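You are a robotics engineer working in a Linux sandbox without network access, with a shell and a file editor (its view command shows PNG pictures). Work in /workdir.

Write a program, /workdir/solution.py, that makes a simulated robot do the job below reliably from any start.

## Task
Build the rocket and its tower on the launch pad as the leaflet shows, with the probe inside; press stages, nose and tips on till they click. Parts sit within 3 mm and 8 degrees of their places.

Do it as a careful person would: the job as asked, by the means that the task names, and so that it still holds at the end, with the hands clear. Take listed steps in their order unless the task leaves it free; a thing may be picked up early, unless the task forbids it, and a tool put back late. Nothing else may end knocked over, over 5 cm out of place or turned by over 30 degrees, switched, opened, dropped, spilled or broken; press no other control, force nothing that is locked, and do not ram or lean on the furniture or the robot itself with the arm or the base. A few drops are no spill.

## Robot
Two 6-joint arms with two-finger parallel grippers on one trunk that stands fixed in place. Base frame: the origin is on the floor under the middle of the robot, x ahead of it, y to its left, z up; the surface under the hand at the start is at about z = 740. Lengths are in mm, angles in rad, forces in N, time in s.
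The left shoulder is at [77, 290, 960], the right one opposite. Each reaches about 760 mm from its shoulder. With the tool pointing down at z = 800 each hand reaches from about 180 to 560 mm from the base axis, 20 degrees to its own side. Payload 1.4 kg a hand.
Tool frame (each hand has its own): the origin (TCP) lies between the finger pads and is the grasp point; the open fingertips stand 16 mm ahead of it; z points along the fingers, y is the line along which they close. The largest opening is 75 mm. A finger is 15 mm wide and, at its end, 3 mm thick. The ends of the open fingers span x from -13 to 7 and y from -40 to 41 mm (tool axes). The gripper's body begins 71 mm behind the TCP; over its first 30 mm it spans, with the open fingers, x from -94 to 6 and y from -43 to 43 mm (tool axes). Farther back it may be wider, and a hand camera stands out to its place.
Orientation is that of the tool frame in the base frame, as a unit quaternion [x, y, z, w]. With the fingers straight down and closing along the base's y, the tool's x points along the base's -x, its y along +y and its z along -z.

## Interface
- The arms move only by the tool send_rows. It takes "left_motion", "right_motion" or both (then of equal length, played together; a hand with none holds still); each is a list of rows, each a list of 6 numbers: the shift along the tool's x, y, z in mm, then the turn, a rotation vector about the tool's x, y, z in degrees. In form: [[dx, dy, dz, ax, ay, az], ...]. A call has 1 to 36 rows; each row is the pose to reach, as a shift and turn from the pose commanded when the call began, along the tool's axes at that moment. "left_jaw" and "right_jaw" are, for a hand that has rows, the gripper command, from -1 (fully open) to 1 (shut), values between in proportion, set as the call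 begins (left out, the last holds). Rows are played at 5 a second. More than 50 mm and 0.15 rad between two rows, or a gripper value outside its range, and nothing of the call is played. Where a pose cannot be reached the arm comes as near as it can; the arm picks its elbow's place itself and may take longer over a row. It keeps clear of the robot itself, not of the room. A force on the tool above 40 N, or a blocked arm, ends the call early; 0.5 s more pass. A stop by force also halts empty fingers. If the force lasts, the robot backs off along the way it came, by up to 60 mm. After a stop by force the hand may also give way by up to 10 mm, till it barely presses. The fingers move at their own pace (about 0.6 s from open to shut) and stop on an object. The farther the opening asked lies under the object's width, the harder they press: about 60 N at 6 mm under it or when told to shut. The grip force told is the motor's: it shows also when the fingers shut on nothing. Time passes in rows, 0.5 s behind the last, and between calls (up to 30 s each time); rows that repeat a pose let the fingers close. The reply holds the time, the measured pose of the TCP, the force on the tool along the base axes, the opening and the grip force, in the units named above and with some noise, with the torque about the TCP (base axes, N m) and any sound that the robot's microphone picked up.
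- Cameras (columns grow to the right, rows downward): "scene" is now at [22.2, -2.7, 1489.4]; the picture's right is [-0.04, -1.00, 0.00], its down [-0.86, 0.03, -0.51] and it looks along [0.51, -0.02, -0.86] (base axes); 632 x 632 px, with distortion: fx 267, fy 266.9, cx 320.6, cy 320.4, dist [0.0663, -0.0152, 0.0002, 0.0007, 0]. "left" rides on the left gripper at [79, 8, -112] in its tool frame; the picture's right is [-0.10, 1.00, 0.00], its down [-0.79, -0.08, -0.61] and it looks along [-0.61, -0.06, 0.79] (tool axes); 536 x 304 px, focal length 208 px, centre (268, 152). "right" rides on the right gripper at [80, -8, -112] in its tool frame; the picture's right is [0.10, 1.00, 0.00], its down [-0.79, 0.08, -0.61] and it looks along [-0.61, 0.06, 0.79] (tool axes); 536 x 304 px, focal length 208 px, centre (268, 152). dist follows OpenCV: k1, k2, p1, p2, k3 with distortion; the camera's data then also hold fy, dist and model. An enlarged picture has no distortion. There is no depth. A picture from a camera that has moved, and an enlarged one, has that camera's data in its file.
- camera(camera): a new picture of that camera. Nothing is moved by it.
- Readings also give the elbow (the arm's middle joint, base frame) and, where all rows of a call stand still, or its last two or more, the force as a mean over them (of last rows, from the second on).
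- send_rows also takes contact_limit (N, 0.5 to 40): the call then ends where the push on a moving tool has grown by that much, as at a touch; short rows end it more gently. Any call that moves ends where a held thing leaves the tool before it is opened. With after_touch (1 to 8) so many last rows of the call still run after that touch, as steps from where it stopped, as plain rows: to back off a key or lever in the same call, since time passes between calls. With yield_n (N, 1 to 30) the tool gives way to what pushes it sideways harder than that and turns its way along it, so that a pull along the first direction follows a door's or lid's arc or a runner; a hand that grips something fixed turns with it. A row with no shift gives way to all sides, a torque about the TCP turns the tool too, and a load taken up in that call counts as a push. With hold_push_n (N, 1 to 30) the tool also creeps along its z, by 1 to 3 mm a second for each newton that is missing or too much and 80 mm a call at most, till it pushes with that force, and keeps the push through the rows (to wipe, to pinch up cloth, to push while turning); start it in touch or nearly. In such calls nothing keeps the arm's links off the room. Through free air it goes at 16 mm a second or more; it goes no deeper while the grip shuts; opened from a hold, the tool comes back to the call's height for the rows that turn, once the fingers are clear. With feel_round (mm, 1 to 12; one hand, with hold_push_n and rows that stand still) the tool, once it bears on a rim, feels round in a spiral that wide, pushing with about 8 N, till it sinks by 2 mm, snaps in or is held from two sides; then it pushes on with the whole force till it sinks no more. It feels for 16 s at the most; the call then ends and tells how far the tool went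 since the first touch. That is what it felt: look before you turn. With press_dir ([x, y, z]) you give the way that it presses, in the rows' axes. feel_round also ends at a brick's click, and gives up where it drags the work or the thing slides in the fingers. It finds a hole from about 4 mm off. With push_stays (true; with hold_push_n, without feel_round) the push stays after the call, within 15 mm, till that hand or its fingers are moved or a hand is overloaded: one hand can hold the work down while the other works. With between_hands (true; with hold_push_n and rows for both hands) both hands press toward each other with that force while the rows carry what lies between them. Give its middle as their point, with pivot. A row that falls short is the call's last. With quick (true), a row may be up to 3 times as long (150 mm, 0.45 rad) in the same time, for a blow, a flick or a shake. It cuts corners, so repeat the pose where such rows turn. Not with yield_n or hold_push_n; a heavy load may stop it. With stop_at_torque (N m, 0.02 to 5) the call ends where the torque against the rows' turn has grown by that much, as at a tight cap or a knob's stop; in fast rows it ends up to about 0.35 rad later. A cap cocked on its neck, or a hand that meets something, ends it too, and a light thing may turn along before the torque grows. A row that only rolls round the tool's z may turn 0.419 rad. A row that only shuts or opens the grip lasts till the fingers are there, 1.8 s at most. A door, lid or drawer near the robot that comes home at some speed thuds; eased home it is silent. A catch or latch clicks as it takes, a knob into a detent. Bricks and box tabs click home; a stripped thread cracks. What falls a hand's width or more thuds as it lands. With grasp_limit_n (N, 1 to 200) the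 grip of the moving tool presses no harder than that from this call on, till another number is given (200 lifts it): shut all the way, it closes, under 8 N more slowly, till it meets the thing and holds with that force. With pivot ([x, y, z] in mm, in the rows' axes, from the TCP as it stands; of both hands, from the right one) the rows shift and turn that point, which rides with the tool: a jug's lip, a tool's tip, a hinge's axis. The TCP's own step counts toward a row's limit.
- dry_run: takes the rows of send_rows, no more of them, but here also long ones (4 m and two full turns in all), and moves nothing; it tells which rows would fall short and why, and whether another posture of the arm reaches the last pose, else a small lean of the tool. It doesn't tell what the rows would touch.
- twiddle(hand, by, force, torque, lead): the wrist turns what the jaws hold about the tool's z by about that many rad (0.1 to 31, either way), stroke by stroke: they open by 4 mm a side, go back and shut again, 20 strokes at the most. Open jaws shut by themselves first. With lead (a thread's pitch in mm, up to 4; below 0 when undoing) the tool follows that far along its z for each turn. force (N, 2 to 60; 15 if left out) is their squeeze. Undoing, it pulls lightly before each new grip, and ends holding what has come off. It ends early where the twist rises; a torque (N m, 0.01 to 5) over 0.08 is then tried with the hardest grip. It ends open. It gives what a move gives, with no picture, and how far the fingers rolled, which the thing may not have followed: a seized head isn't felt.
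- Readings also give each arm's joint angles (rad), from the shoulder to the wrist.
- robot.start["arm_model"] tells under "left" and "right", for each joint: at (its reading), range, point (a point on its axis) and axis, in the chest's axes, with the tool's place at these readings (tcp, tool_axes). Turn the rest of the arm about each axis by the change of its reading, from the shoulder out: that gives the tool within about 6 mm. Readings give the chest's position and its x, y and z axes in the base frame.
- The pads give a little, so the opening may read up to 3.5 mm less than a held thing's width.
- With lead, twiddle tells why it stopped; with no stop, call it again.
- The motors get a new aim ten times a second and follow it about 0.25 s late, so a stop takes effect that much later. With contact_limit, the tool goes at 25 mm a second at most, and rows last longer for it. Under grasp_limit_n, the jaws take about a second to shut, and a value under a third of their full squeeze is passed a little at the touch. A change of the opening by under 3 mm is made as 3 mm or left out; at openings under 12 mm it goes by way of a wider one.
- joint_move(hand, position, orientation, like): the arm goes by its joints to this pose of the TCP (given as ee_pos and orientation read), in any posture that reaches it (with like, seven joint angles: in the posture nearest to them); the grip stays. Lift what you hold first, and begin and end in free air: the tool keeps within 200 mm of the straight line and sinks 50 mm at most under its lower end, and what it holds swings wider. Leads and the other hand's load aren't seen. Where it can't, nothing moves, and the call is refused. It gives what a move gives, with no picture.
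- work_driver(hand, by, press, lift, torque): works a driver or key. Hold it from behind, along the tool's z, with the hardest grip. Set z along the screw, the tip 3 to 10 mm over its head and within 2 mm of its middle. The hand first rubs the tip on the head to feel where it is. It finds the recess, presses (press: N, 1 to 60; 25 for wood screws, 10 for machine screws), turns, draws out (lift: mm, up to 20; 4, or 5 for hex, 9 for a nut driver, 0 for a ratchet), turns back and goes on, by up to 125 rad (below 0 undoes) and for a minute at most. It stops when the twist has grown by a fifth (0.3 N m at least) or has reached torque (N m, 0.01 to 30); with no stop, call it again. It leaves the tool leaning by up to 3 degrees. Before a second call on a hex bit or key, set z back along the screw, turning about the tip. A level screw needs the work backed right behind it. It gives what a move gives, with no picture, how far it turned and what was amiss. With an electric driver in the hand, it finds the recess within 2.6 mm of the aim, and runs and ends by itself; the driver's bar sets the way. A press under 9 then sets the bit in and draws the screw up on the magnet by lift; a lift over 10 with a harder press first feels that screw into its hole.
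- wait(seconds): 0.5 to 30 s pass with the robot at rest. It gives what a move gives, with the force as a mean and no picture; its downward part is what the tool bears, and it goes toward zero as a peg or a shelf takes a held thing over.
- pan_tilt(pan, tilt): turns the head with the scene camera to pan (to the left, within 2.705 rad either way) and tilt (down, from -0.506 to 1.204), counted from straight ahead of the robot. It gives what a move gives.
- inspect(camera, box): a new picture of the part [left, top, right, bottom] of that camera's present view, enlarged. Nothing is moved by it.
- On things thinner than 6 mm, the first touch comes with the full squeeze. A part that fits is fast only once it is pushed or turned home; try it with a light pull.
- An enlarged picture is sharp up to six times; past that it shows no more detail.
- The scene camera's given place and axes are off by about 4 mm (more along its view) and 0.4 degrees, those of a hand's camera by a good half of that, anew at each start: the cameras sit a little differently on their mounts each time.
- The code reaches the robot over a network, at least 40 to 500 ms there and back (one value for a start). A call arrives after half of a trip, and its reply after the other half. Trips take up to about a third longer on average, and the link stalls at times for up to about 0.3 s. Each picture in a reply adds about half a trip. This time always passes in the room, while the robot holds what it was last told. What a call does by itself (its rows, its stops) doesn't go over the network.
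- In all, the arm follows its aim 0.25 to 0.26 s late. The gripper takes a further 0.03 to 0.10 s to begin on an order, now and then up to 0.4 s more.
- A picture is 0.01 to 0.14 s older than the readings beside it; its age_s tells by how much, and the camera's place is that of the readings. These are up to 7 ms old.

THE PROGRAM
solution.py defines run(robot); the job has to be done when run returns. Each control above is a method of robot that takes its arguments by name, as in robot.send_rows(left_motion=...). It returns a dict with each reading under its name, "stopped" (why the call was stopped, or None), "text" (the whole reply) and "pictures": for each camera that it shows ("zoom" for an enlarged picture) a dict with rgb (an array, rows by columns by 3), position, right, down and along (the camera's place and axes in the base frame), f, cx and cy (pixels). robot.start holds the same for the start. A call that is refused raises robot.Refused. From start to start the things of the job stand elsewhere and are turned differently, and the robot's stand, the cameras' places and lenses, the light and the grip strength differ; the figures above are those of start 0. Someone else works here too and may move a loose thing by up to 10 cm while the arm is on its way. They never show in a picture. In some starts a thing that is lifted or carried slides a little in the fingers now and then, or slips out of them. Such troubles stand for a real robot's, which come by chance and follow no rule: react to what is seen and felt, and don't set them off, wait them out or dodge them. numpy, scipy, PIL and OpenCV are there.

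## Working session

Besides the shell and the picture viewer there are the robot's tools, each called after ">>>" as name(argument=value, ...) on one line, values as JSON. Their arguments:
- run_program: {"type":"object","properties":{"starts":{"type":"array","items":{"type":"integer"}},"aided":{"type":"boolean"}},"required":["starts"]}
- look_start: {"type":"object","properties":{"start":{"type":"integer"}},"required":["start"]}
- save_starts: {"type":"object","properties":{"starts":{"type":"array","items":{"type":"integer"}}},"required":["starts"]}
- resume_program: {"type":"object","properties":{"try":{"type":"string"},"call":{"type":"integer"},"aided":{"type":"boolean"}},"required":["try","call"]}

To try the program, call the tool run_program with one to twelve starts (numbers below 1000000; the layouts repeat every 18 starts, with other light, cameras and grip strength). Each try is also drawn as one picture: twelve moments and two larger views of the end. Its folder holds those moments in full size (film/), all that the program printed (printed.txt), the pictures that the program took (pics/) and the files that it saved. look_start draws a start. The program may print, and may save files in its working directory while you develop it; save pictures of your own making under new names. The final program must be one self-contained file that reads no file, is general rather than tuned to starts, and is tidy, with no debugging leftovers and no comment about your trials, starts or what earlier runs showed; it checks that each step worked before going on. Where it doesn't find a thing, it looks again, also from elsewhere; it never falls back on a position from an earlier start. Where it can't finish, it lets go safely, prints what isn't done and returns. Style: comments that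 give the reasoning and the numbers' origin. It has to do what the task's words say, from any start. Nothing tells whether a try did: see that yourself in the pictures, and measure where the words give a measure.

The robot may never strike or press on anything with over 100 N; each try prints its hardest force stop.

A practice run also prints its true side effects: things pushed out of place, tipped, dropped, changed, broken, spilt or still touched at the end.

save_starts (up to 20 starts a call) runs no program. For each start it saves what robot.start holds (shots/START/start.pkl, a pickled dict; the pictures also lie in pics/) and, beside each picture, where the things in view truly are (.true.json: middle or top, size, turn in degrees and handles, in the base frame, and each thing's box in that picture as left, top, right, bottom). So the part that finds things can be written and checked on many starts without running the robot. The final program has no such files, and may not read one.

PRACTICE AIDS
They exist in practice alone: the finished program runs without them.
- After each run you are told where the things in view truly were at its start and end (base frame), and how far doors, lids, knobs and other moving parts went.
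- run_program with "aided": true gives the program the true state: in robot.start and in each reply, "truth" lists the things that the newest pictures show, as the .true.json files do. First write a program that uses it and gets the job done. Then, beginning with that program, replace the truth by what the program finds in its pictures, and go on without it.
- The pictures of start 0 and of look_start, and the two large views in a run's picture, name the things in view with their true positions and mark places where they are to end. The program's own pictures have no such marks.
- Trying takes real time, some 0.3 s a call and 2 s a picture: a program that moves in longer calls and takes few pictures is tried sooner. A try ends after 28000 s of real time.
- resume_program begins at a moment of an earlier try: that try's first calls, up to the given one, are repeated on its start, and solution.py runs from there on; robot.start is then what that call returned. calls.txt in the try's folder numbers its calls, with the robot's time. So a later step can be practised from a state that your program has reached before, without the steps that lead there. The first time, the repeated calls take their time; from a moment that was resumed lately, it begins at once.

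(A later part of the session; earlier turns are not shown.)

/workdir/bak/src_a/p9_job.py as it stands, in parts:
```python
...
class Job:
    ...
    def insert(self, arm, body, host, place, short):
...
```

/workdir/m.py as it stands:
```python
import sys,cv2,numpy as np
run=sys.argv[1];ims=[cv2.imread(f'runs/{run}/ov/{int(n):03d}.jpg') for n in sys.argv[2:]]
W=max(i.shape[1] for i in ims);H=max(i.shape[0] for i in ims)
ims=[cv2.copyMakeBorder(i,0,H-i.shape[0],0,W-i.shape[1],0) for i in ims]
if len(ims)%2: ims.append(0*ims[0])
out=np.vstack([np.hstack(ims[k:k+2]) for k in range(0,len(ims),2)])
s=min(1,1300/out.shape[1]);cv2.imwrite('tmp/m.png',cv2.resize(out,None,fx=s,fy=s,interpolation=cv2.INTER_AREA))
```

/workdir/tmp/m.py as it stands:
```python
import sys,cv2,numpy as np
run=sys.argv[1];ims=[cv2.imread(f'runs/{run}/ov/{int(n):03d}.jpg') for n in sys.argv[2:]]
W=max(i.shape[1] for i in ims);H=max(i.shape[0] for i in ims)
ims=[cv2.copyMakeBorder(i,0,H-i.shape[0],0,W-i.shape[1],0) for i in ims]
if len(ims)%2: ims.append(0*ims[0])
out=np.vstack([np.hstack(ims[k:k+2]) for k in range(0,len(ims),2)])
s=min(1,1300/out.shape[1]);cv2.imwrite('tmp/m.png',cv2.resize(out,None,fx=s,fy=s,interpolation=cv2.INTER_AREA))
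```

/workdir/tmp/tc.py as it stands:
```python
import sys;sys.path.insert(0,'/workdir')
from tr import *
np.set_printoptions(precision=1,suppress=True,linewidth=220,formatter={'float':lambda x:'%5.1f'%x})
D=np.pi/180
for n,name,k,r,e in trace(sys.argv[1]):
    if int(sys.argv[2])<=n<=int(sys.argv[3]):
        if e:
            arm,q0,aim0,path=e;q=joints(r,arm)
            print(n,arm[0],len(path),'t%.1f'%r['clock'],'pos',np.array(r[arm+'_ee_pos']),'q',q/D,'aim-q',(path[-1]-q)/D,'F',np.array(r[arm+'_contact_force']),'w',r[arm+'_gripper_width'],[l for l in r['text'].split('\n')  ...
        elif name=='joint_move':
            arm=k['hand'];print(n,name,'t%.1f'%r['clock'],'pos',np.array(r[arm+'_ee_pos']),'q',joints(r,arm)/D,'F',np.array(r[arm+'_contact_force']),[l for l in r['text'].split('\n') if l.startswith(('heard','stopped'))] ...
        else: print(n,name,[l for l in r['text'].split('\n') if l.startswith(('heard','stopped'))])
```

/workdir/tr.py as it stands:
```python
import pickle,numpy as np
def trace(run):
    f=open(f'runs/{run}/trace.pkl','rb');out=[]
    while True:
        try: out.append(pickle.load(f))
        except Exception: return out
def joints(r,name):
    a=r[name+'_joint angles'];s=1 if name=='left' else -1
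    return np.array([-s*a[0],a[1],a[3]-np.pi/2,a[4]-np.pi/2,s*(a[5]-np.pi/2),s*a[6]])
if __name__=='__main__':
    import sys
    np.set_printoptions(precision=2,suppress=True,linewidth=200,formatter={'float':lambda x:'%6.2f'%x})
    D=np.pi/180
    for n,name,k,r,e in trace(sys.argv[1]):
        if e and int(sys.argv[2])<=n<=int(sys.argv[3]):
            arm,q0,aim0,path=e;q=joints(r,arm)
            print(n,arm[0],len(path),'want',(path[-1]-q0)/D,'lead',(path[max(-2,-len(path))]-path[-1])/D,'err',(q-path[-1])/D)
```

>>> run_program(starts=[84,85,90,91,92,93,94,95,96,97,98,99], aided=true)

```text
start 84: the program ran to its end; ended at 1722 s after 768 calls; force stops 0; side effects: none; picture: runs/044_start84/film.png
truly, at the start (base frame, mm): rocket tail middle [637.0, 117.0, 774.0], turned 80.0 degrees; rocket fin middle [348.0, 7.0, 766.0], turned 6.0 degrees; rocket fin middle [352.0, -29.0, 766.0], turned 6.0 degrees; rocket fin middle [355.0, -65.0, 766.0], turned 6.0 degrees; rocket fin middle [359.0, -101.0, 766.0], turned 6.0 degrees; space probe middle [409.0, 367.0, 755.0], turned 20.0 degrees; side booster middle [346.0, -160.0, 777.0], turned 129.0 degrees; side booster middle [503.0, -166.0, 777.0], turned -40.0 degrees; side booster middle [531.0, -348.0, 777.0], turned -43.0 degrees; side booster middle [589.0, -137.0, 777.0], turned 147.0 degrees; launch tower middle [524.0, 153.0, 817.0], turned -126.0 degrees; tower arm middle [521.0, -467.0, 746.0], turned -176.0 degrees; lower tank middle [354.0, 122.0, 767.0], turned 65.0 degrees; tapered collar middle [402.0, 232.0, 755.0], turned 18.0 degrees; upper tank middle [339.0, 370.0, 759.0], turned -114.0 degrees; nose cone middle [560.0, 381.0, 758.0], turned -117.0 degrees
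truly, at the end (base frame, mm): rocket tail middle [510.0, -19.0, 787.0], turned 90.0 degrees; rocket fin middle [510.0, 17.0, 791.0], turned 90.0 degrees; rocket fin middle [474.0, -19.0, 791.0], turned 180.0 degrees; rocket fin middle [510.0, -55.0, 791.0], turned -90.0 degrees; side booster middle [544.0, -52.0, 790.0], turned 149.0 degrees; side booster middle [477.0, 14.0, 790.0], turned -83.0 degrees; side booster middle [544.0, 14.0, 790.0], turned 8.0 degrees; side booster middle [477.0, -52.0, 790.0], turned 169.0 degrees; launch tower middle [510.0, 71.0, 830.0], turned -91.0 degrees; tower arm middle [510.0, 44.0, 898.0], turned -91.0 degrees; lower tank middle [510.0, -19.0, 839.0], turned 11.0 degrees; tapered collar middle [510.0, -19.0, 874.0], turned -58.0 degrees; upper tank middle [510.0, -19.0, 899.0], turned -88.0 degrees; nose cone middle [510.0, -19.0, 939.0], turned -158.0 degrees; booster tip middle [477.0, 14.0, 833.0], turned -134.0 degrees; booster tip middle [544.0, -52.0, 833.0], turned 92.0 degrees
The rocket and its tower are built.

start 85: the program ran to its end; ended at 1606 s after 896 calls; force stops 0; side effects: none; picture: runs/044_start85/film.png
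truly, at the start (base frame, mm): rocket tail middle [570.0, 344.0, 774.0], turned -101.0 degrees; rocket fin middle [436.0, 158.0, 766.0], turned -1.0 degrees; rocket fin middle [435.0, 122.0, 766.0], turned -1.0 degrees; rocket fin middle [434.0, 86.0, 766.0], turned -1.0 degrees; rocket fin middle [433.0, 50.0, 766.0], turned -1.0 degrees; space probe middle [383.0, 263.0, 755.0], turned -5.0 degrees; side booster middle [506.0, 210.0, 777.0], turned -43.0 degrees; side booster middle [402.0, -1.0, 777.0], turned -103.0 degrees; side booster middle [579.0, -208.0, 777.0], turned 98.0 degrees; side booster middle [690.0, -45.0, 777.0], turned -73.0 degrees; launch tower middle [687.0, 201.0, 817.0], turned -68.0 degrees; tower arm middle [612.0, -86.0, 746.0], turned 174.0 degrees; lower tank middle [415.0, 468.0, 767.0], turned 87.0 degrees; tapered collar middle [332.0, 366.0, 755.0], turned -138.0 degrees; upper tank middle [489.0, 288.0, 759.0], turned -42.0 degrees; nose cone middle [690.0, 341.0, 758.0], turned 83.0 degrees
truly, at the end (base frame, mm): rocket tail middle [560.0, 31.0, 787.0], turned -180.0 degrees; rocket fin middle [561.0, -6.0, 791.0], turned -90.0 degrees; rocket fin middle [560.0, 67.0, 791.0], turned 90.0 degrees; rocket fin middle [524.0, 31.0, 791.0], turned -180.0 degrees; side booster middle [594.0, -2.0, 790.0], turned -85.0 degrees; side booster middle [594.0, 64.0, 790.0], turned -40.0 degrees; side booster middle [527.0, 64.0, 790.0], turned 76.0 degrees; side booster middle [527.0, -2.0, 790.0], turned -74.0 degrees; launch tower middle [560.0, 121.0, 830.0], turned -90.0 degrees; tower arm middle [560.0, 94.0, 898.0], turned -90.0 degrees; lower tank middle [560.0, 31.0, 840.0], turned 39.0 degrees; tapered collar middle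 [560.0, 31.0, 874.0], turned 116.0 degrees; upper tank middle [560.0, 31.0, 899.0], turned -59.0 degrees; nose cone middle [560.0, 31.0, 939.0], turned -54.0 degrees; booster tip middle [527.0, -2.0, 833.0], turned -46.0 degrees; booster tip middle [594.0, -2.0, 833.0], turned 115.0 degrees
The rocket and its tower are built.

start 90: the program ran to its end; ended at 1490 s after 822 calls; force stops 0; side effects: none; picture: runs/044_start90/film.png
truly, at the start (base frame, mm): rocket tail middle [321.0, 264.0, 774.0], turned -50.0 degrees; rocket fin middle [381.0, 17.0, 766.0], turned -15.0 degrees; rocket fin middle [372.0, -18.0, 766.0], turned -15.0 degrees; rocket fin middle [363.0, -53.0, 766.0], turned -15.0 degrees; rocket fin middle [354.0, -88.0, 766.0], turned -15.0 degrees; space probe middle [571.0, 192.0, 755.0], turned 36.0 degrees; side booster middle [638.0, -51.0, 777.0], turned 109.0 degrees; side booster middle [394.0, -323.0, 777.0], turned -126.0 degrees; side booster middle [360.0, -242.0, 777.0], turned 161.0 degrees; side booster middle [346.0, -148.0, 777.0], turned -145.0 degrees; launch tower middle [558.0, 149.0, 817.0], turned -85.0 degrees; tower arm middle [683.0, 4.0, 746.0], turned 11.0 degrees; lower tank middle [483.0, 416.0, 767.0], turned 57.0 degrees; tapered collar middle [440.0, 100.0, 755.0], turned -103.0 degrees; upper tank middle [342.0, 87.0, 759.0], turned -152.0 degrees; nose cone middle [682.0, 130.0, 758.0], turned -60.0 degrees
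truly, at the end (base frame, mm): rocket tail middle [510.0, -69.0, 787.0], turned 0.0 degrees; rocket fin middle [510.0, -33.0, 791.0], turned 90.0 degrees; rocket fin middle [546.0, -70.0, 791.0], turned 0.0 degrees; rocket fin middle [509.0, -105.0, 791.0], turned -90.0 degrees; rocket fin middle [474.0, -68.0, 791.0], turned 180.0 degrees; side booster middle [544.0, -36.0, 790.0], turned 133.0 degrees; side booster middle [544.0, -102.0, 790.0], turned 132.0 degrees; side booster middle [477.0, -102.0, 790.0], turned 118.0 degrees; side booster middle [477.0, -35.0, 790.0], turned -125.0 degrees; launch tower middle [510.0, 20.0, 830.0], turned -90.0 degrees; tower arm middle [510.0, -7.0, 898.0], turned -90.0 degrees; lower tank middle [510.0, -69.0, 839.0], turned 41.0 degrees; tapered collar middle [510.0, -69.0, 874.0], turned -87.0 degrees; upper tank middle [510.0, -69.0, 899.0], turned 180.0 degrees; nose cone middle [510.0, -69.0, 939.0], turned 120.0 degrees; booster tip middle [477.0, -35.0, 833.0], turned 150.0 degrees
Setback: the lower tank is not where it was
The rocket and its tower are built.

start 91: the program ran to its end; ended at 1380 s after 788 calls; force stops 0; side effects: none; picture: runs/044_start91/film.png
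truly, at the start (base frame, mm): rocket tail middle [572.0, 213.0, 774.0], turned 104.0 degrees; rocket fin middle [257.0, -30.0, 766.0], turned 3.0 degrees; rocket fin middle [259.0, -66.0, 766.0], turned 3.0 degrees; rocket fin middle [261.0, -102.0, 766.0], turned 3.0 degrees; rocket fin middle [262.0, -138.0, 766.0], turned 3.0 degrees; space probe middle [321.0, 286.0, 755.0], turned 7.0 degrees; side booster middle [591.0, 21.0, 777.0], turned 64.0 degrees; side booster middle [365.0, -322.0, 777.0], turned -29.0 degrees; side booster middle [465.0, -183.0, 777.0], turned 54.0 degrees; side booster middle [349.0, -235.0, 777.0], turned 104.0 degrees; launch tower middle [389.0, 141.0, 817.0], turned -123.0 degrees; tower arm middle [500.0, -271.0, 746.0], turned -80.0 degrees; lower tank middle [323.0, 206.0, 767.0], turned -141.0 degrees; tapered collar middle [483.0, 237.0, 755.0], turned 127.0 degrees; upper tank middle [367.0, 403.0, 759.0], turned -17.0 degrees; nose cone middle [579.0, -71.0, 758.0], turned -125.0 degrees
truly, at the end (base frame, mm): rocket tail middle [460.0, -69.0, 787.0], turned 90.0 degrees; rocket fin middle [424.0, -69.0, 791.0], turned -180.0 degrees; rocket fin middle [461.0, -106.0, 791.0], turned -90.0 degrees; rocket fin middle [461.0, -33.0, 791.0], turned 90.0 degrees; rocket fin middle [497.0, -70.0, 791.0], turned 0.0 degrees; side booster middle [427.0, -35.0, 790.0], turned 54.0 degrees; side booster middle [494.0, -102.0, 790.0], turned -141.0 degrees; side booster middle [494.0, -36.0, 790.0], turned 73.0 degrees; side booster middle [427.0, -102.0, 790.0], turned 56.0 degrees; launch tower middle [460.0, 21.0, 830.0], turned -90.0 degrees; tower arm middle [460.0, -7.0, 898.0], turned -90.0 degrees; lower tank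 middle [460.0, -69.0, 840.0], turned 155.0 degrees; tapered collar middle [460.0, -69.0, 874.0], turned 40.0 degrees; upper tank middle [460.0, -69.0, 899.0], turned -35.0 degrees; nose cone middle [460.0, -69.0, 939.0], turned -99.0 degrees; booster tip middle [494.0, -36.0, 833.0], turned -115.0 degrees
Setback: the tower does not come over its seat
The rocket and its tower are built.

start 92: the program ran to its end; ended at 2024 s after 933 calls; force stops 0; side effects: rocket nose on the floor; picture: runs/044_start92/film.png
truly, at the start (base frame, mm): rocket tail middle [414.0, 274.0, 774.0], turned -117.0 degrees; rocket fin middle [388.0, 50.0, 766.0], turned 5.0 degrees; rocket fin middle [391.0, 14.0, 766.0], turned 5.0 degrees; rocket fin middle [395.0, -22.0, 766.0], turned 5.0 degrees; rocket fin middle [398.0, -58.0, 766.0], turned 5.0 degrees; space probe middle [571.0, 379.0, 755.0], turned -130.0 degrees; side booster middle [442.0, 187.0, 777.0], turned -172.0 degrees; side booster middle [478.0, -358.0, 777.0], turned -128.0 degrees; side booster middle [629.0, -155.0, 777.0], turned 139.0 degrees; side booster middle [439.0, -185.0, 777.0], turned 38.0 degrees; launch tower middle [604.0, 164.0, 817.0], turned -110.0 degrees; tower arm middle [514.0, -181.0, 746.0], turned -143.0 degrees; lower tank middle [579.0, 248.0, 767.0], turned 119.0 degrees; tapered collar middle [372.0, 355.0, 755.0], turned 100.0 degrees; upper tank middle [373.0, 174.0, 759.0], turned 162.0 degrees; nose cone middle [629.0, 362.0, 758.0], turned -114.0 degrees
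truly, at the end (base frame, mm): rocket tail middle [560.0, -19.0, 787.0], turned -90.0 degrees; rocket fin middle [561.0, 17.0, 791.0], turned 90.0 degrees; rocket fin middle [524.0, -19.0, 791.0], turned 180.0 degrees; space probe middle [560.0, -18.0, 926.0], turned -167.0 degrees; side booster middle [527.0, 14.0, 790.0], turned 169.0 degrees; side booster middle [594.0, 14.0, 790.0], turned -78.0 degrees; side booster middle [527.0, -52.0, 790.0], turned 159.0 degrees; side booster middle [594.0, -52.0, 790.0], turned 48.0 degrees; launch tower middle [604.0, 164.0, 817.0], turned -110.0 degrees; tower arm middle [514.0, -181.0, 746.0], turned -143.0 degrees; lower tank middle [560.0, -19.0, 840.0], turned 162.0 degrees; tapered collar middle [560.0, -19.0, 874.0], turned 145.0 degrees; upper tank middle [560.0, -19.0, 899.0], turned 106.0 degrees; booster tip middle [594.0, 14.0, 833.0], turned 115.0 degrees; booster tip middle [594.0, -52.0, 833.0], turned -106.0 degrees; booster tip middle [527.0, 14.0, 833.0], turned -139.0 degrees
Setback: the nose does not show in the hand
Setback: the nose has slipped out
Setback: the nose is not in the hand
Setback: no way is found to fit the nose
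Setback: the nose is not where it was
Setback: no way is found to fit the nose
Setback: no way is found to fit the nose
Not done: nose, tower, tower arm

start 93: the program ran to its end; ended at 1511 s after 788 calls; force stops 1, the hardest at 40 N; side effects: none; picture: runs/044_start93/film.png
truly, at the start (base frame, mm): rocket tail middle [393.0, 367.0, 774.0], turned 170.0 degrees; rocket fin middle [359.0, -21.0, 766.0], turned 9.0 degrees; rocket fin middle [365.0, -56.0, 766.0], turned 9.0 degrees; rocket fin middle [370.0, -92.0, 766.0], turned 9.0 degrees; rocket fin middle [376.0, -128.0, 766.0], turned 9.0 degrees; space probe middle [414.0, 128.0, 755.0], turned 142.0 degrees; side booster middle [428.0, -266.0, 777.0], turned 51.0 degrees; side booster middle [621.0, -9.0, 777.0], turned -119.0 degrees; side booster middle [357.0, -265.0, 777.0], turned 15.0 degrees; side booster middle [394.0, -332.0, 777.0], turned 106.0 degrees; launch tower middle [606.0, 119.0, 817.0], turned -114.0 degrees; tower arm middle [543.0, -222.0, 746.0], turned -34.0 degrees; lower tank middle [576.0, 392.0, 767.0], turned -126.0 degrees; tapered collar middle [320.0, 121.0, 755.0], turned -90.0 degrees; upper tank middle [627.0, 179.0, 759.0], turned 27.0 degrees; nose cone middle [507.0, 156.0, 758.0], turned -142.0 degrees
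truly, at the end (base frame, mm): rocket tail middle [510.0, -69.0, 787.0], turned 180.0 degrees; rocket fin middle [510.0, -33.0, 791.0], turned 90.0 degrees; rocket fin middle [474.0, -69.0, 791.0], turned 180.0 degrees; rocket fin middle [510.0, -106.0, 791.0], turned -90.0 degrees; side booster middle [544.0, -36.0, 790.0], turned 150.0 degrees; side booster middle [477.0, -102.0, 790.0], turned -69.0 degrees; side booster middle [477.0, -36.0, 790.0], turned 53.0 degrees; side booster middle [543.0, -102.0, 790.0], turned 4.0 degrees; launch tower middle [510.0, 21.0, 830.0], turned -91.0 degrees; tower arm middle [509.0, -6.0, 898.0], turned -91.0 degrees; lower tank middle [510.0, -69.0, 840.0], turned -134.0 degrees; tapered collar middle [510.0, -69.0, 874.0], turned -117.0 degrees; upper tank middle [510.0, -69.0, 899.0], turned 100.0 degrees; nose cone middle [510.0, -69.0, 939.0], turned -149.0 degrees; booster tip middle [477.0, -102.0, 833.0], turned -74.0 degrees; booster tip middle [543.0, -102.0, 833.0], turned -49.0 degrees
The rocket and its tower are built.

start 94: the program ran to its end; ended at 1287 s after 752 calls; force stops 0; side effects: none; picture: runs/044_start94/film.png
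truly, at the start (base frame, mm): rocket tail middle [303.0, 76.0, 774.0], turned 105.0 degrees; rocket fin middle [211.0, -80.0, 766.0], turned 8.0 degrees; rocket fin middle [217.0, -116.0, 766.0], turned 8.0 degrees; rocket fin middle [222.0, -152.0, 766.0], turned 8.0 degrees; rocket fin middle [227.0, -187.0, 766.0], turned 8.0 degrees; space probe middle [498.0, 254.0, 755.0], turned 124.0 degrees; side booster middle [301.0, -201.0, 777.0], turned 129.0 degrees; side booster middle [476.0, -265.0, 777.0], turned 67.0 degrees; side booster middle [403.0, -586.0, 777.0], turned -76.0 degrees; side booster middle [242.0, -372.0, 777.0], turned 133.0 degrees; launch tower middle [482.0, 74.0, 817.0], turned -118.0 degrees; tower arm middle [401.0, -269.0, 746.0], turned 139.0 degrees; lower tank middle [378.0, 111.0, 767.0], turned 15.0 degrees; tapered collar middle [301.0, 284.0, 755.0], turned 54.0 degrees; upper tank middle [290.0, 156.0, 759.0], turned 176.0 degrees; nose cone middle [295.0, -11.0, 758.0], turned -58.0 degrees
truly, at the end (base frame, mm): rocket tail middle [410.0, -119.0, 787.0], turned 90.0 degrees; rocket fin middle [446.0, -119.0, 791.0], turned 0.0 degrees; rocket fin middle [410.0, -83.0, 791.0], turned 90.0 degrees; rocket fin middle [410.0, -155.0, 791.0], turned -90.0 degrees; rocket fin middle [374.0, -119.0, 791.0], turned 180.0 degrees; side booster middle [377.0, -85.0, 790.0], turned 147.0 degrees; side booster middle [444.0, -152.0, 790.0], turned 23.0 degrees; side booster middle [444.0, -86.0, 790.0], turned 32.0 degrees; side booster middle [377.0, -152.0, 790.0], turned -70.0 degrees; launch tower middle [410.0, -30.0, 830.0], turned 180.0 degrees; tower arm middle [409.0, -58.0, 898.0], turned -90.0 degrees; lower tank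 middle [410.0, -119.0, 839.0], turned 46.0 degrees; tapered collar middle [410.0, -119.0, 874.0], turned 68.0 degrees; upper tank middle [410.0, -119.0, 899.0], turned -170.0 degrees; nose cone middle [410.0, -119.0, 939.0], turned 69.0 degrees; booster tip middle [444.0, -86.0, 833.0], turned 9.0 degrees
The rocket and its tower are built.

start 95: the program ran to its end; ended at 1737 s after 938 calls; force stops 0; side effects: none; picture: runs/044_start95/film.png
truly, at the start (base frame, mm): rocket tail middle [683.0, -109.0, 774.0], turned 178.0 degrees; rocket fin middle [381.0, -34.0, 766.0], turned 0.0 degrees; rocket fin middle [381.0, -70.0, 766.0], turned 0.0 degrees; rocket fin middle [381.0, -106.0, 766.0], turned 0.0 degrees; rocket fin middle [381.0, -142.0, 766.0], turned 0.0 degrees; space probe middle [452.0, 137.0, 755.0], turned -102.0 degrees; side booster middle [430.0, -370.0, 777.0], turned -134.0 degrees; side booster middle [411.0, -434.0, 777.0], turned 132.0 degrees; side booster middle [647.0, -247.0, 777.0], turned -112.0 degrees; launch tower middle [631.0, 95.0, 817.0], turned -73.0 degrees; tower arm middle [495.0, -320.0, 746.0], turned -7.0 degrees; lower tank middle [568.0, 262.0, 767.0], turned 72.0 degrees; tapered collar middle [555.0, 60.0, 755.0], turned 1.0 degrees; upper tank middle [458.0, 57.0, 759.0], turned 10.0 degrees; nose cone middle [398.0, 223.0, 758.0], turned -156.0 degrees; booster tip middle [409.0, -253.0, 754.0], turned -68.0 degrees
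truly, at the end (base frame, mm): rocket tail middle [561.0, -119.0, 787.0], turned 180.0 degrees; rocket fin middle [560.0, -83.0, 791.0], turned 90.0 degrees; rocket fin middle [525.0, -119.0, 791.0], turned 180.0 degrees; rocket fin middle [560.0, -155.0, 791.0], turned -90.0 degrees; side booster middle [594.0, -86.0, 790.0], turned -63.0 degrees; side booster middle [594.0, -152.0, 790.0], turned 139.0 degrees; side booster middle [528.0, -152.0, 790.0], turned 37.0 degrees; side booster middle [527.0, -86.0, 790.0], turned -155.0 degrees; launch tower middle [560.0, -29.0, 830.0], turned -90.0 degrees; tower arm middle [560.0, -56.0, 898.0], turned -90.0 degrees; lower tank middle [561.0, -119.0, 840.0], turned 33.0 degrees; tapered collar middle [561.0, -119.0, 874.0], turned 13.0 degrees; upper tank middle [561.0, -119.0, 899.0], turned -28.0 degrees; nose cone middle [561.0, -119.0, 939.0], turned 142.0 degrees; booster tip middle [594.0, -152.0, 833.0], turned -24.0 degrees; booster tip middle [527.0, -86.0, 834.0], turned 104.0 degrees
Setback: the tail is not where it was
Setback: the tip is not where it was
Setback: the tip is not where it was
Setback: the tip is not where it was
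Setback: the tip is not between the fingers
Setback: the tip is not between the fingers
Setback: the tip is not where it was
Setback: the tower arm has slid in the fingers
The rocket and its tower are built.

start 96: the program ran to its end; ended at 1603 s after 799 calls; force stops 0; side effects: none; picture: runs/044_start96/film.png
truly, at the start (base frame, mm): rocket tail middle [433.0, 404.0, 774.0], turned 124.0 degrees; rocket fin middle [347.0, 230.0, 766.0], turned -3.0 degrees; rocket fin middle [345.0, 194.0, 766.0], turned -3.0 degrees; rocket fin middle [343.0, 159.0, 766.0], turned -3.0 degrees; rocket fin middle [341.0, 123.0, 766.0], turned -3.0 degrees; space probe middle [547.0, 204.0, 755.0], turned 62.0 degrees; side booster middle [505.0, -444.0, 777.0], turned 55.0 degrees; side booster middle [357.0, 28.0, 777.0], turned 1.0 degrees; side booster middle [343.0, -53.0, 777.0], turned 28.0 degrees; side booster middle [418.0, -283.0, 777.0], turned -77.0 degrees; launch tower middle [665.0, 153.0, 817.0], turned -54.0 degrees; tower arm middle [536.0, -160.0, 746.0], turned -71.0 degrees; lower tank middle [648.0, 222.0, 767.0], turned 23.0 degrees; tapered collar middle [320.0, 344.0, 755.0], turned 86.0 degrees; upper tank middle [439.0, 211.0, 759.0], turned 88.0 degrees; nose cone middle [668.0, -1.0, 758.0], turned -21.0 degrees
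truly, at the end (base frame, mm): rocket tail middle [511.0, 31.0, 787.0], turned 90.0 degrees; rocket fin middle [474.0, 31.0, 791.0], turned 180.0 degrees; rocket fin middle [511.0, 67.0, 791.0], turned 90.0 degrees; rocket fin middle [510.0, -5.0, 791.0], turned -90.0 degrees; rocket fin middle [547.0, 31.0, 791.0], turned 0.0 degrees; side booster middle [477.0, 64.0, 790.0], turned 64.0 degrees; side booster middle [543.0, -2.0, 790.0], turned 13.0 degrees; side booster middle [544.0, 64.0, 790.0], turned 120.0 degrees; side booster middle [477.0, -2.0, 790.0], turned 13.0 degrees; launch tower middle [510.0, 121.0, 830.0], turned 0.0 degrees; tower arm middle [509.0, 94.0, 898.0], turned -90.0 degrees; lower tank middle [511.0, 31.0, 840.0], turned -17.0 degrees; tapered collar middle [511.0, 31.0, 874.0], turned -47.0 degrees; upper tank middle [511.0, 31.0, 899.0], turned 73.0 degrees; nose cone middle [511.0, 31.0, 939.0], turned 171.0 degrees; booster tip middle [544.0, 64.0, 833.0], turned -101.0 degrees
The rocket and its tower are built.

start 97: the program ran to its end; ended at 1454 s after 863 calls; force stops 0; side effects: none; picture: runs/044_start97/film.png
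truly, at the start (base frame, mm): rocket tail middle [307.0, 127.0, 774.0], turned -125.0 degrees; rocket fin middle [214.0, 12.0, 766.0], turned 34.0 degrees; rocket fin middle [234.0, -18.0, 766.0], turned 34.0 degrees; rocket fin middle [254.0, -48.0, 766.0], turned 34.0 degrees; rocket fin middle [273.0, -78.0, 766.0], turned 34.0 degrees; space probe middle [534.0, 118.0, 755.0], turned 82.0 degrees; side booster middle [363.0, -201.0, 777.0], turned -5.0 degrees; side booster middle [453.0, -246.0, 777.0], turned 166.0 degrees; side booster middle [206.0, -229.0, 777.0], turned 85.0 degrees; side booster middle [524.0, -148.0, 777.0], turned 32.0 degrees; launch tower middle [484.0, 162.0, 817.0], turned -116.0 degrees; tower arm middle [525.0, -350.0, 746.0], turned -115.0 degrees; lower tank middle [401.0, 115.0, 767.0], turned 74.0 degrees; tapered collar middle [520.0, 283.0, 755.0], turned -177.0 degrees; upper tank middle [261.0, 321.0, 759.0], turned 170.0 degrees; nose cone middle [535.0, -54.0, 758.0], turned 98.0 degrees
truly, at the end (base frame, mm): rocket tail middle [410.0, -69.0, 787.0], turned -180.0 degrees; rocket fin middle [374.0, -69.0, 791.0], turned -180.0 degrees; rocket fin middle [410.0, -105.0, 791.0], turned -90.0 degrees; rocket fin middle [410.0, -33.0, 791.0], turned 90.0 degrees; side booster middle [377.0, -36.0, 790.0], turned 12.0 degrees; side booster middle [443.0, -103.0, 790.0], turned 123.0 degrees; side booster middle [377.0, -103.0, 790.0], turned -115.0 degrees; side booster middle [443.0, -36.0, 790.0], turned 90.0 degrees; launch tower middle [410.0, 21.0, 830.0], turned 180.0 degrees; tower arm middle [410.0, -7.0, 898.0], turned -90.0 degrees; lower tank middle [410.0, -69.0, 840.0], turned 125.0 degrees; tapered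 collar middle [410.0, -69.0, 874.0], turned 145.0 degrees; upper tank middle [410.0, -69.0, 899.0], turned 31.0 degrees; nose cone middle [410.0, -69.0, 939.0], turned 172.0 degrees; booster tip middle [443.0, -36.0, 833.0], turned 115.0 degrees; booster tip middle [377.0, -103.0, 833.0], turned -177.0 degrees
Setback: the tail is not where it was
Setback: the left arm was stopped on its way
The rocket and its tower are built.

start 98: the program ran to its end; ended at 1575 s after 747 calls; force stops 0; side effects: none; picture: runs/044_start98/film.png
truly, at the start (base frame, mm): rocket tail middle [350.0, 298.0, 774.0], turned -97.0 degrees; rocket fin middle [301.0, 18.0, 766.0], turned 13.0 degrees; rocket fin middle [309.0, -17.0, 766.0], turned 13.0 degrees; rocket fin middle [317.0, -52.0, 766.0], turned 13.0 degrees; rocket fin middle [325.0, -87.0, 766.0], turned 13.0 degrees; space probe middle [252.0, 257.0, 755.0], turned -45.0 degrees; side booster middle [336.0, -185.0, 777.0], turned -150.0 degrees; side booster middle [401.0, -259.0, 777.0], turned -175.0 degrees; side booster middle [273.0, -299.0, 777.0], turned -62.0 degrees; side booster middle [392.0, -360.0, 777.0], turned -156.0 degrees; launch tower middle [473.0, 121.0, 817.0], turned -74.0 degrees; tower arm middle [503.0, -315.0, 746.0], turned 172.0 degrees; lower tank middle [447.0, 206.0, 767.0], turned -26.0 degrees; tapered collar middle [394.0, 417.0, 755.0], turned -51.0 degrees; upper tank middle [552.0, 228.0, 759.0], turned 160.0 degrees; nose cone middle [539.0, 125.0, 758.0], turned 131.0 degrees
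truly, at the end (base frame, mm): rocket tail middle [461.0, -69.0, 787.0], turned -90.0 degrees; rocket fin middle [424.0, -69.0, 791.0], turned 180.0 degrees; rocket fin middle [460.0, -105.0, 791.0], turned -90.0 degrees; rocket fin middle [460.0, -33.0, 791.0], turned 90.0 degrees; rocket fin middle [497.0, -69.0, 791.0], turned 0.0 degrees; side booster middle [427.0, -36.0, 790.0], turned -131.0 degrees; side booster middle [494.0, -36.0, 790.0], turned 177.0 degrees; side booster middle [427.0, -102.0, 790.0], turned -112.0 degrees; side booster middle [494.0, -102.0, 790.0], turned 102.0 degrees; launch tower middle [460.0, 21.0, 830.0], turned 180.0 degrees; tower arm middle [460.0, -7.0, 898.0], turned -90.0 degrees; lower tank middle [461.0, -69.0, 840.0], turned -49.0 degrees; tapered collar middle [461.0, -69.0, 874.0], turned -77.0 degrees; upper tank middle [461.0, -69.0, 899.0], turned 102.0 degrees; nose cone middle [461.0, -69.0, 939.0], turned -130.0 degrees; booster tip middle [494.0, -102.0, 833.0], turned 105.0 degrees
The rocket and its tower are built.

start 99: the program ran to its end; ended at 1508 s after 820 calls; force stops 0; side effects: none; picture: runs/044_start99/film.png
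truly, at the start (base frame, mm): rocket tail middle [698.0, 159.0, 774.0], turned -31.0 degrees; rocket fin middle [381.0, 99.0, 766.0], turned 6.0 degrees; rocket fin middle [385.0, 64.0, 766.0], turned 6.0 degrees; rocket fin middle [389.0, 28.0, 766.0], turned 6.0 degrees; rocket fin middle [393.0, -8.0, 766.0], turned 6.0 degrees; space probe middle [455.0, 126.0, 755.0], turned 95.0 degrees; side booster middle [425.0, -164.0, 777.0], turned -119.0 degrees; side booster middle [429.0, -416.0, 777.0], turned 16.0 degrees; side booster middle [470.0, -320.0, 777.0], turned 97.0 degrees; side booster middle [521.0, -352.0, 777.0], turned 92.0 degrees; launch tower middle [564.0, 237.0, 817.0], turned -97.0 degrees; tower arm middle [525.0, -103.0, 746.0], turned 8.0 degrees; lower tank middle [666.0, 332.0, 767.0], turned -98.0 degrees; tapered collar middle [442.0, 388.0, 755.0], turned 33.0 degrees; upper tank middle [324.0, 170.0, 759.0], turned 5.0 degrees; nose cone middle [391.0, 250.0, 758.0], turned 163.0 degrees
truly, at the end (base frame, mm): rocket tail middle [561.0, 30.0, 787.0], turned -90.0 degrees; rocket fin middle [561.0, 67.0, 791.0], turned 90.0 degrees; rocket fin middle [525.0, 30.0, 791.0], turned -180.0 degrees; rocket fin middle [560.0, -6.0, 791.0], turned -91.0 degrees; side booster middle [594.0, -2.0, 790.0], turned -109.0 degrees; side booster middle [527.0, -2.0, 790.0], turned 66.0 degrees; side booster middle [528.0, 64.0, 790.0], turned 106.0 degrees; side booster middle [594.0, 64.0, 790.0], turned 151.0 degrees; launch tower middle [560.0, 121.0, 830.0], turned -90.0 degrees; tower arm middle [560.0, 94.0, 898.0], turned -90.0 degrees; lower tank middle [561.0, 30.0, 840.0], turned -95.0 degrees; tapered collar middle [561.0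, 30.0, 874.0], turned -12.0 degrees; upper tank middle [561.0, 30.0, 899.0], turned -39.0 degrees; nose cone middle [561.0, 30.0, 939.0], turned 85.0 degrees; booster tip middle [528.0, 64.0, 833.0], turned -75.0 degrees; booster tip middle [594.0, 64.0, 833.0], turned 53.0 degrees
The rocket and its tower are built.
```

```bash
cd /workdir; sed -n '/== step 17 pick/,$p' runs/044_start92/log.txt | grep -v "orient\|pic err" | cut -c1-150 | awk '/pic [0-9]/{ $0=substr($0,1,14) " ... " substr($0,length($0)-40) } {print}' | head -70
```

```text
== step 17 pick nose left cost 12.65 lean -16 at [619. 378. 770.] seat short 0 t 2828 call 682
    travel 36 [42 53 42 51 72 82 62 40 32 38 47 53 52 56 70 86 74 34]
      pic 185  ...       pic 185 nosee:164/0.86/0.4
      pic 186  ...       pic 186 nosee:307/0.79/1.2
  centred after 1 [ 0.01  0.59  0.02 -0.1  -0.51 -0.89]
  gripped 39.1
      pic 187  ...       pic 187 nosee:304/0.90/0.7
  lifted True [ 0.   -0.63 -0.28  0.03 -0.27 -0.05] 39.1
== step 17 deliver nose left cost 7.89 lean 89 at [547. -20. 923.] seat short 0 t 2844 call 691
    travel 62 [ 52  90  85  72  61  52  46  45  50  60  68  75  79  83  91 101 111 111 105 104 106 107 101 101 106 118 133 130 104  64  25]
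    slid nose 0.31 0.58 [-2.52  7.02  0.02 -4.54 -1.67  3.92]
      pic 188  ... 0/0.1 probe:28/0.89/0.3 nosee:74/0.58/1.6
      pic 189  ... /0.7 probe:54/0.88/0.6 nosee:173/0.33/0.5
!! SETBACK the nose does not show in the hand
== recover []
      pic 190  ... 0/0.0 probe:25/0.92/0.1 nosee:96/0.48/0.2
    travel 60 [ 24  63  82  81  80  77  74  71  68  67  68  70  74  80  87  79  70  64  61  63  63  68  73  81  90 101 113 125 122 113]
    !! heard: thud, thud
    !! stopped in row 27 (left hand): the held thing left the tool; the commanded pose is now the measured one
!! SETBACK the nose has slipped out
== recover []
!! SETBACK the nose is not in the hand
== recover ['nose']
      pic 191  ... 60/0.92/0.1 boosr:50/0.96/0.1 boosr:46/0.
    travel 46 [168 170 165 160 156 152 148 145 141 138 136 133 131 129 128 127 126 126 126 127 127 127 128]
      pic 192  ... 60/0.92/0.1 boosr:50/0.96/0.1 boosr:46/0.
    travel 53 [148 166 165 164 164 163 162 162 161 161 161 160 160 160 160 160 160 160 160 160 161 161 162 153 141 127 113]
      pic 193  ...       pic 193 rackk:133/0.58/0.8
    travel 54 [116 131 144 156 163 162 162 161 161 160 160 160 160 160 160 160 160 160 161 161 161 162 162 163 163 164 146]
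    travel 53 [147 165 164 163 163 162 161 161 160 160 159 159 159 158 158 158 158 158 159 159 159 160 160 151 139 126 112]
      pic 194  ...       pic 194 rackk:162/0.64/1.0
    travel 54 [113 127 141 153 161 161 160 160 159 159 159 159 159 159 159 159 159 160 160 160 161 161 162 163 163 164 146]
    travel 52 [145 163 162 162 162 162 162 163 163 163 164 164 165 166 167 168 169 171 173 174 174 174 174 174 174 166]
      pic 195  ... 44/0.95/0.0 boosr:52/0.96/0.1 tipp:22/1.0
    travel 53 [159 172 174 174 174 174 174 174 172 170 169 168 167 166 165 165 164 164 164 163 163 163 163 163 163 164 128]
    travel 51 [145 163 163 163 163 163 163 163 164 164 164 165 166 166 167 169 170 172 173 174 174 174 174 166 152 144]
      pic 196  ... 42/0.91/0.0 boosr:45/0.89/0.1 boosr:60/0.
    travel 52 [144 152 166 174 174 174 174 173 171 170 168 167 166 165 165 164 164 164 163 163 163 163 163 163 164 146]
    travel 40 [146 164 162 161 160 160 159 159 159 159 160 160 161 162 164 166 168 171 174 174]
      pic 197  ... 53/0.92/0.0 boosr:27/0.85/0.0 boosr:26/0.
    travel 40 [174 172 168 164 160 156 153 149 147 144 142 139 138 136 135 133 132 130 129 128]
    travel 39 [146 163 162 161 160 160 159 159 160 160 160 161 162 163 165 167 170 173 174 174]
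      pic 198  ... 50/0.94/0.1 tipp:14/1.00/0.0 tower:12/0.9
    travel 40 [174 171 167 163 159 155 152 149 146 144 141 139 138 136 135 133 132 130 129 128]
    travel 51 [129 129 130 131 131 132 134 136 138 141 144 148 152 156 161 166 171 174 174 174 166 149 136 128 120 114]
      pic 199  ... 5/0.95/0.1 boosr:45/0.93/0.2 tipp:22/1.00
    travel 51 [114 120 129 136 149 166 174 174 174 170 165 160 155 151 147 143 140 137 134 133 131 130 130 129 128 128]
    travel 51 [129 129 130 131 131 132 134 136 138 141 144 148 152 156 161 166 171 174 174 174 174 174 174 159 135 114]
      pic 200  ... 2/0.92/0.1 boosr:77/0.87/0.2 tipp:22/1.00
    travel 51 [103 125 148 174 174 174 174 174 174 170 165 160 156 151 147 144 140 137 135 133 132 131 130 129 128 128]
    travel 57 [145 174 174 174 174 174 174 174 174 174 174 174 174 174 174 174 174 174 174 174 174 174 174 174 174 174 133  84  48]
      pic 201  ... /0.2 nosee:89/0.38/2.6 towem:151/0.84/0.1
      pic 202  ... 202 uppek:148/0.97/0.7 nosee:164/0.32/3.1
    travel 11 [45 45 45 45 46 48]
      pic 203  ... 5/0.1 nosee:90/0.35/2.9 tower:21/1.00/0.2
      pic 204  ... 204 uppek:153/0.98/0.5 nosee:171/0.34/3.1
    travel 67 [ 47  46  63  88 118 144 150 158 170 174 174 174 174 174 174 174 174 174 174 174 174 174 174 174 174 174 174 174 174 174 174 174 164 128
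    travel 63 [145 174 174 174 174 174 174 174 174 174 174 174 174 174 174 174 174 174 174 174 174 174 174 174 174 172 141 111  83  59  46  52]
      pic 205  ... 7/0.2 nosee:87/0.46/2.5 tower:78/0.79/0.1
      pic 206  ... /0.2 uppek:87/0.95/0.3 nosee:140/0.29/1.4
!! SETBACK no way is found to fit the nose
== recover ['nose']
    travel 65 [ 50  44  56  79 107 137 167 174 174 174 174 174 174 174 174 174 174 174 174 174 174 174 174 174 174 174 174 174 174 174 174 164 128]
    travel 57 [147 174 174 174 174 174 174 174 174 174 174 174 174 174 174 174 174 174 174 174 174 174 174 174 174 174 133  84  48]
      pic 207  ... /0.2 nosee:87/0.41/2.9 towem:144/0.83/0.1
      pic 208  ... 208 uppek:149/0.98/0.5 nosee:167/0.34/3.1
    travel 11 [46 45 45 45 46 48]
      pic 209  ... 5/0.2 nosee:80/0.36/2.9 tower:19/1.00/0.2
      pic 210  ... 210 uppek:148/0.99/0.5 nosee:167/0.33/3.1
    travel 67 [ 46  45  62  87 117 143 149 157 170 174 174 174 174 174 174 174 174 174 174 174 174 174 174 174 174 174 174 174 174 174 174 174 164 128
```

```bash
cd /workdir && python3 m.py 044_start92 187 188 189 190; python3 tmp/tc.py 044_start92 688 702 | cut -c1-200; python3 - <<'E'
import sys;sys.path.insert(0,'/workdir')
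from tr import *
for n,name,k,r,e in trace('044_start92'):
    if 686<=n<=702:
        print(n,[(t['centre'],t['tilt']) for t in r.get('truth') or [] if 'nose' in t['name']],r.get('left_finger_force'))
E
```

```text
688 l 3 t1273.2 pos [626.4 372.6 775.0] q [ -1.6  61.1 -22.1 -61.1  16.0 -92.3] aim-q [ -0.2   0.1   0.1   0.1  -0.1  -0.2] F [  1.4   0.0   0.0] w 65.6 []
689 l 1 t1275.2 pos [626.7 372.4 775.1] q [ -1.6  61.1 -22.1 -61.2  16.0 -92.3] aim-q [ -0.2   0.1   0.1   0.1  -0.1  -0.2] F [ -2.2   0.6   0.2] w 39.1 []
690 l 5 t1276.8 pos [628.8 376.0 803.3] q [ -1.3  58.4 -23.5 -57.6  16.0 -92.3] aim-q [  0.1   0.0   0.5  -0.0   0.0   0.1] F [  2.0  -1.1   0.2] w 39.1 []
691 inspect []
692 l 36 t1285.1 pos [541.6 -23.9 1000.5] q [-49.8  44.3  -8.4 -121.2  73.0   2.2] aim-q [ -0.0   1.2  -0.1  -3.0   0.7   0.2] F [  0.0  -0.4   0.4] w 38.8 []
693 l 7 t1287.2 pos [543.1 -25.5 956.6] q [-49.8  49.3  -5.4 -131.8  73.1   2.1] aim-q [ -0.0  -0.1  -0.1   0.2  -0.2  -0.4] F [  0.1   1.0   0.2] w 38.8 []
694 camera []
695 inspect []
696 camera []
697 l 29 t1294.9 pos [435.3 215.2 864.5] q [-13.0  19.4  18.9 -59.9   0.0  -1.9] aim-q [  0.2   0.2   0.6  -0.8   0.2   0.3] F [ -0.4  -0.4   1.5] w 0.0 ['heard: thud, thud', 'stopped in row 27 (left 
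698 joint_move t1295.7 pos [435.9 215.0 865.1] q [-13.0  19.4  18.8 -60.0   0.1  -1.9] F [  0.1   0.5   0.3] []
699 l 1 t1296.7 pos [435.8 214.7 865.1] q [-13.1  19.4  18.9 -60.0   0.1  -1.9] aim-q [  0.2  -0.0  -0.0   0.0  -0.1  -0.0] F [  1.1   0.8   1.3] w 48.3 []
700 l 9 t1299.2 pos [434.6 215.9 923.7] q [-12.9  15.2  10.3 -47.2   0.1  -1.9] aim-q [  0.1   0.2  -0.5   0.2  -0.0  -0.0] F [  0.1  -0.5   0.4] w 48.3 []
701 camera []
702 l 18 t1306.9 pos [148.9 527.8 1040.0] q [ 68.9  -8.5   7.9 -14.3  -0.2   0.0] aim-q [  0.1  -0.1   0.7  -0.0   0.2   0.0] F [ -0.1   0.1   0.3] w 48.3 []
686 [([629.0, 362.0, 758.0], 105)] 0.0
687 [([629.0, 362.0, 758.0], 105)] None
688 [([629.0, 362.0, 758.0], 105)] 0.1
689 [([629.0, 362.0, 758.0], 104)] 55.8
690 [([632.0, 361.0, 786.0], 104)] 56.4
691 [([632.0, 361.0, 786.0], 104)] None
692 [([570.0, -14.0, 1010.0], 33)] 55.7
693 [([571.0, -15.0, 966.0], 33)] 55.6
694 [([571.0, -15.0, 966.0], 33)] None
695 [([571.0, -15.0, 966.0], 33)] None
696 [([571.0, -15.0, 966.0], 33)] None
697 [([30.0, 375.0, 25.0], 144)] 41.5
698 [([239.0, 447.0, 18.0], 104)] 41.1
699 [([145.0, 433.0, 18.0], 104)] 0.0
700 [([145.0, 433.0, 18.0], 104)] 0.0
701 [([145.0, 433.0, 18.0], 104)] None
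702 [([145.0, 433.0, 18.0], 104)] 0.0
```

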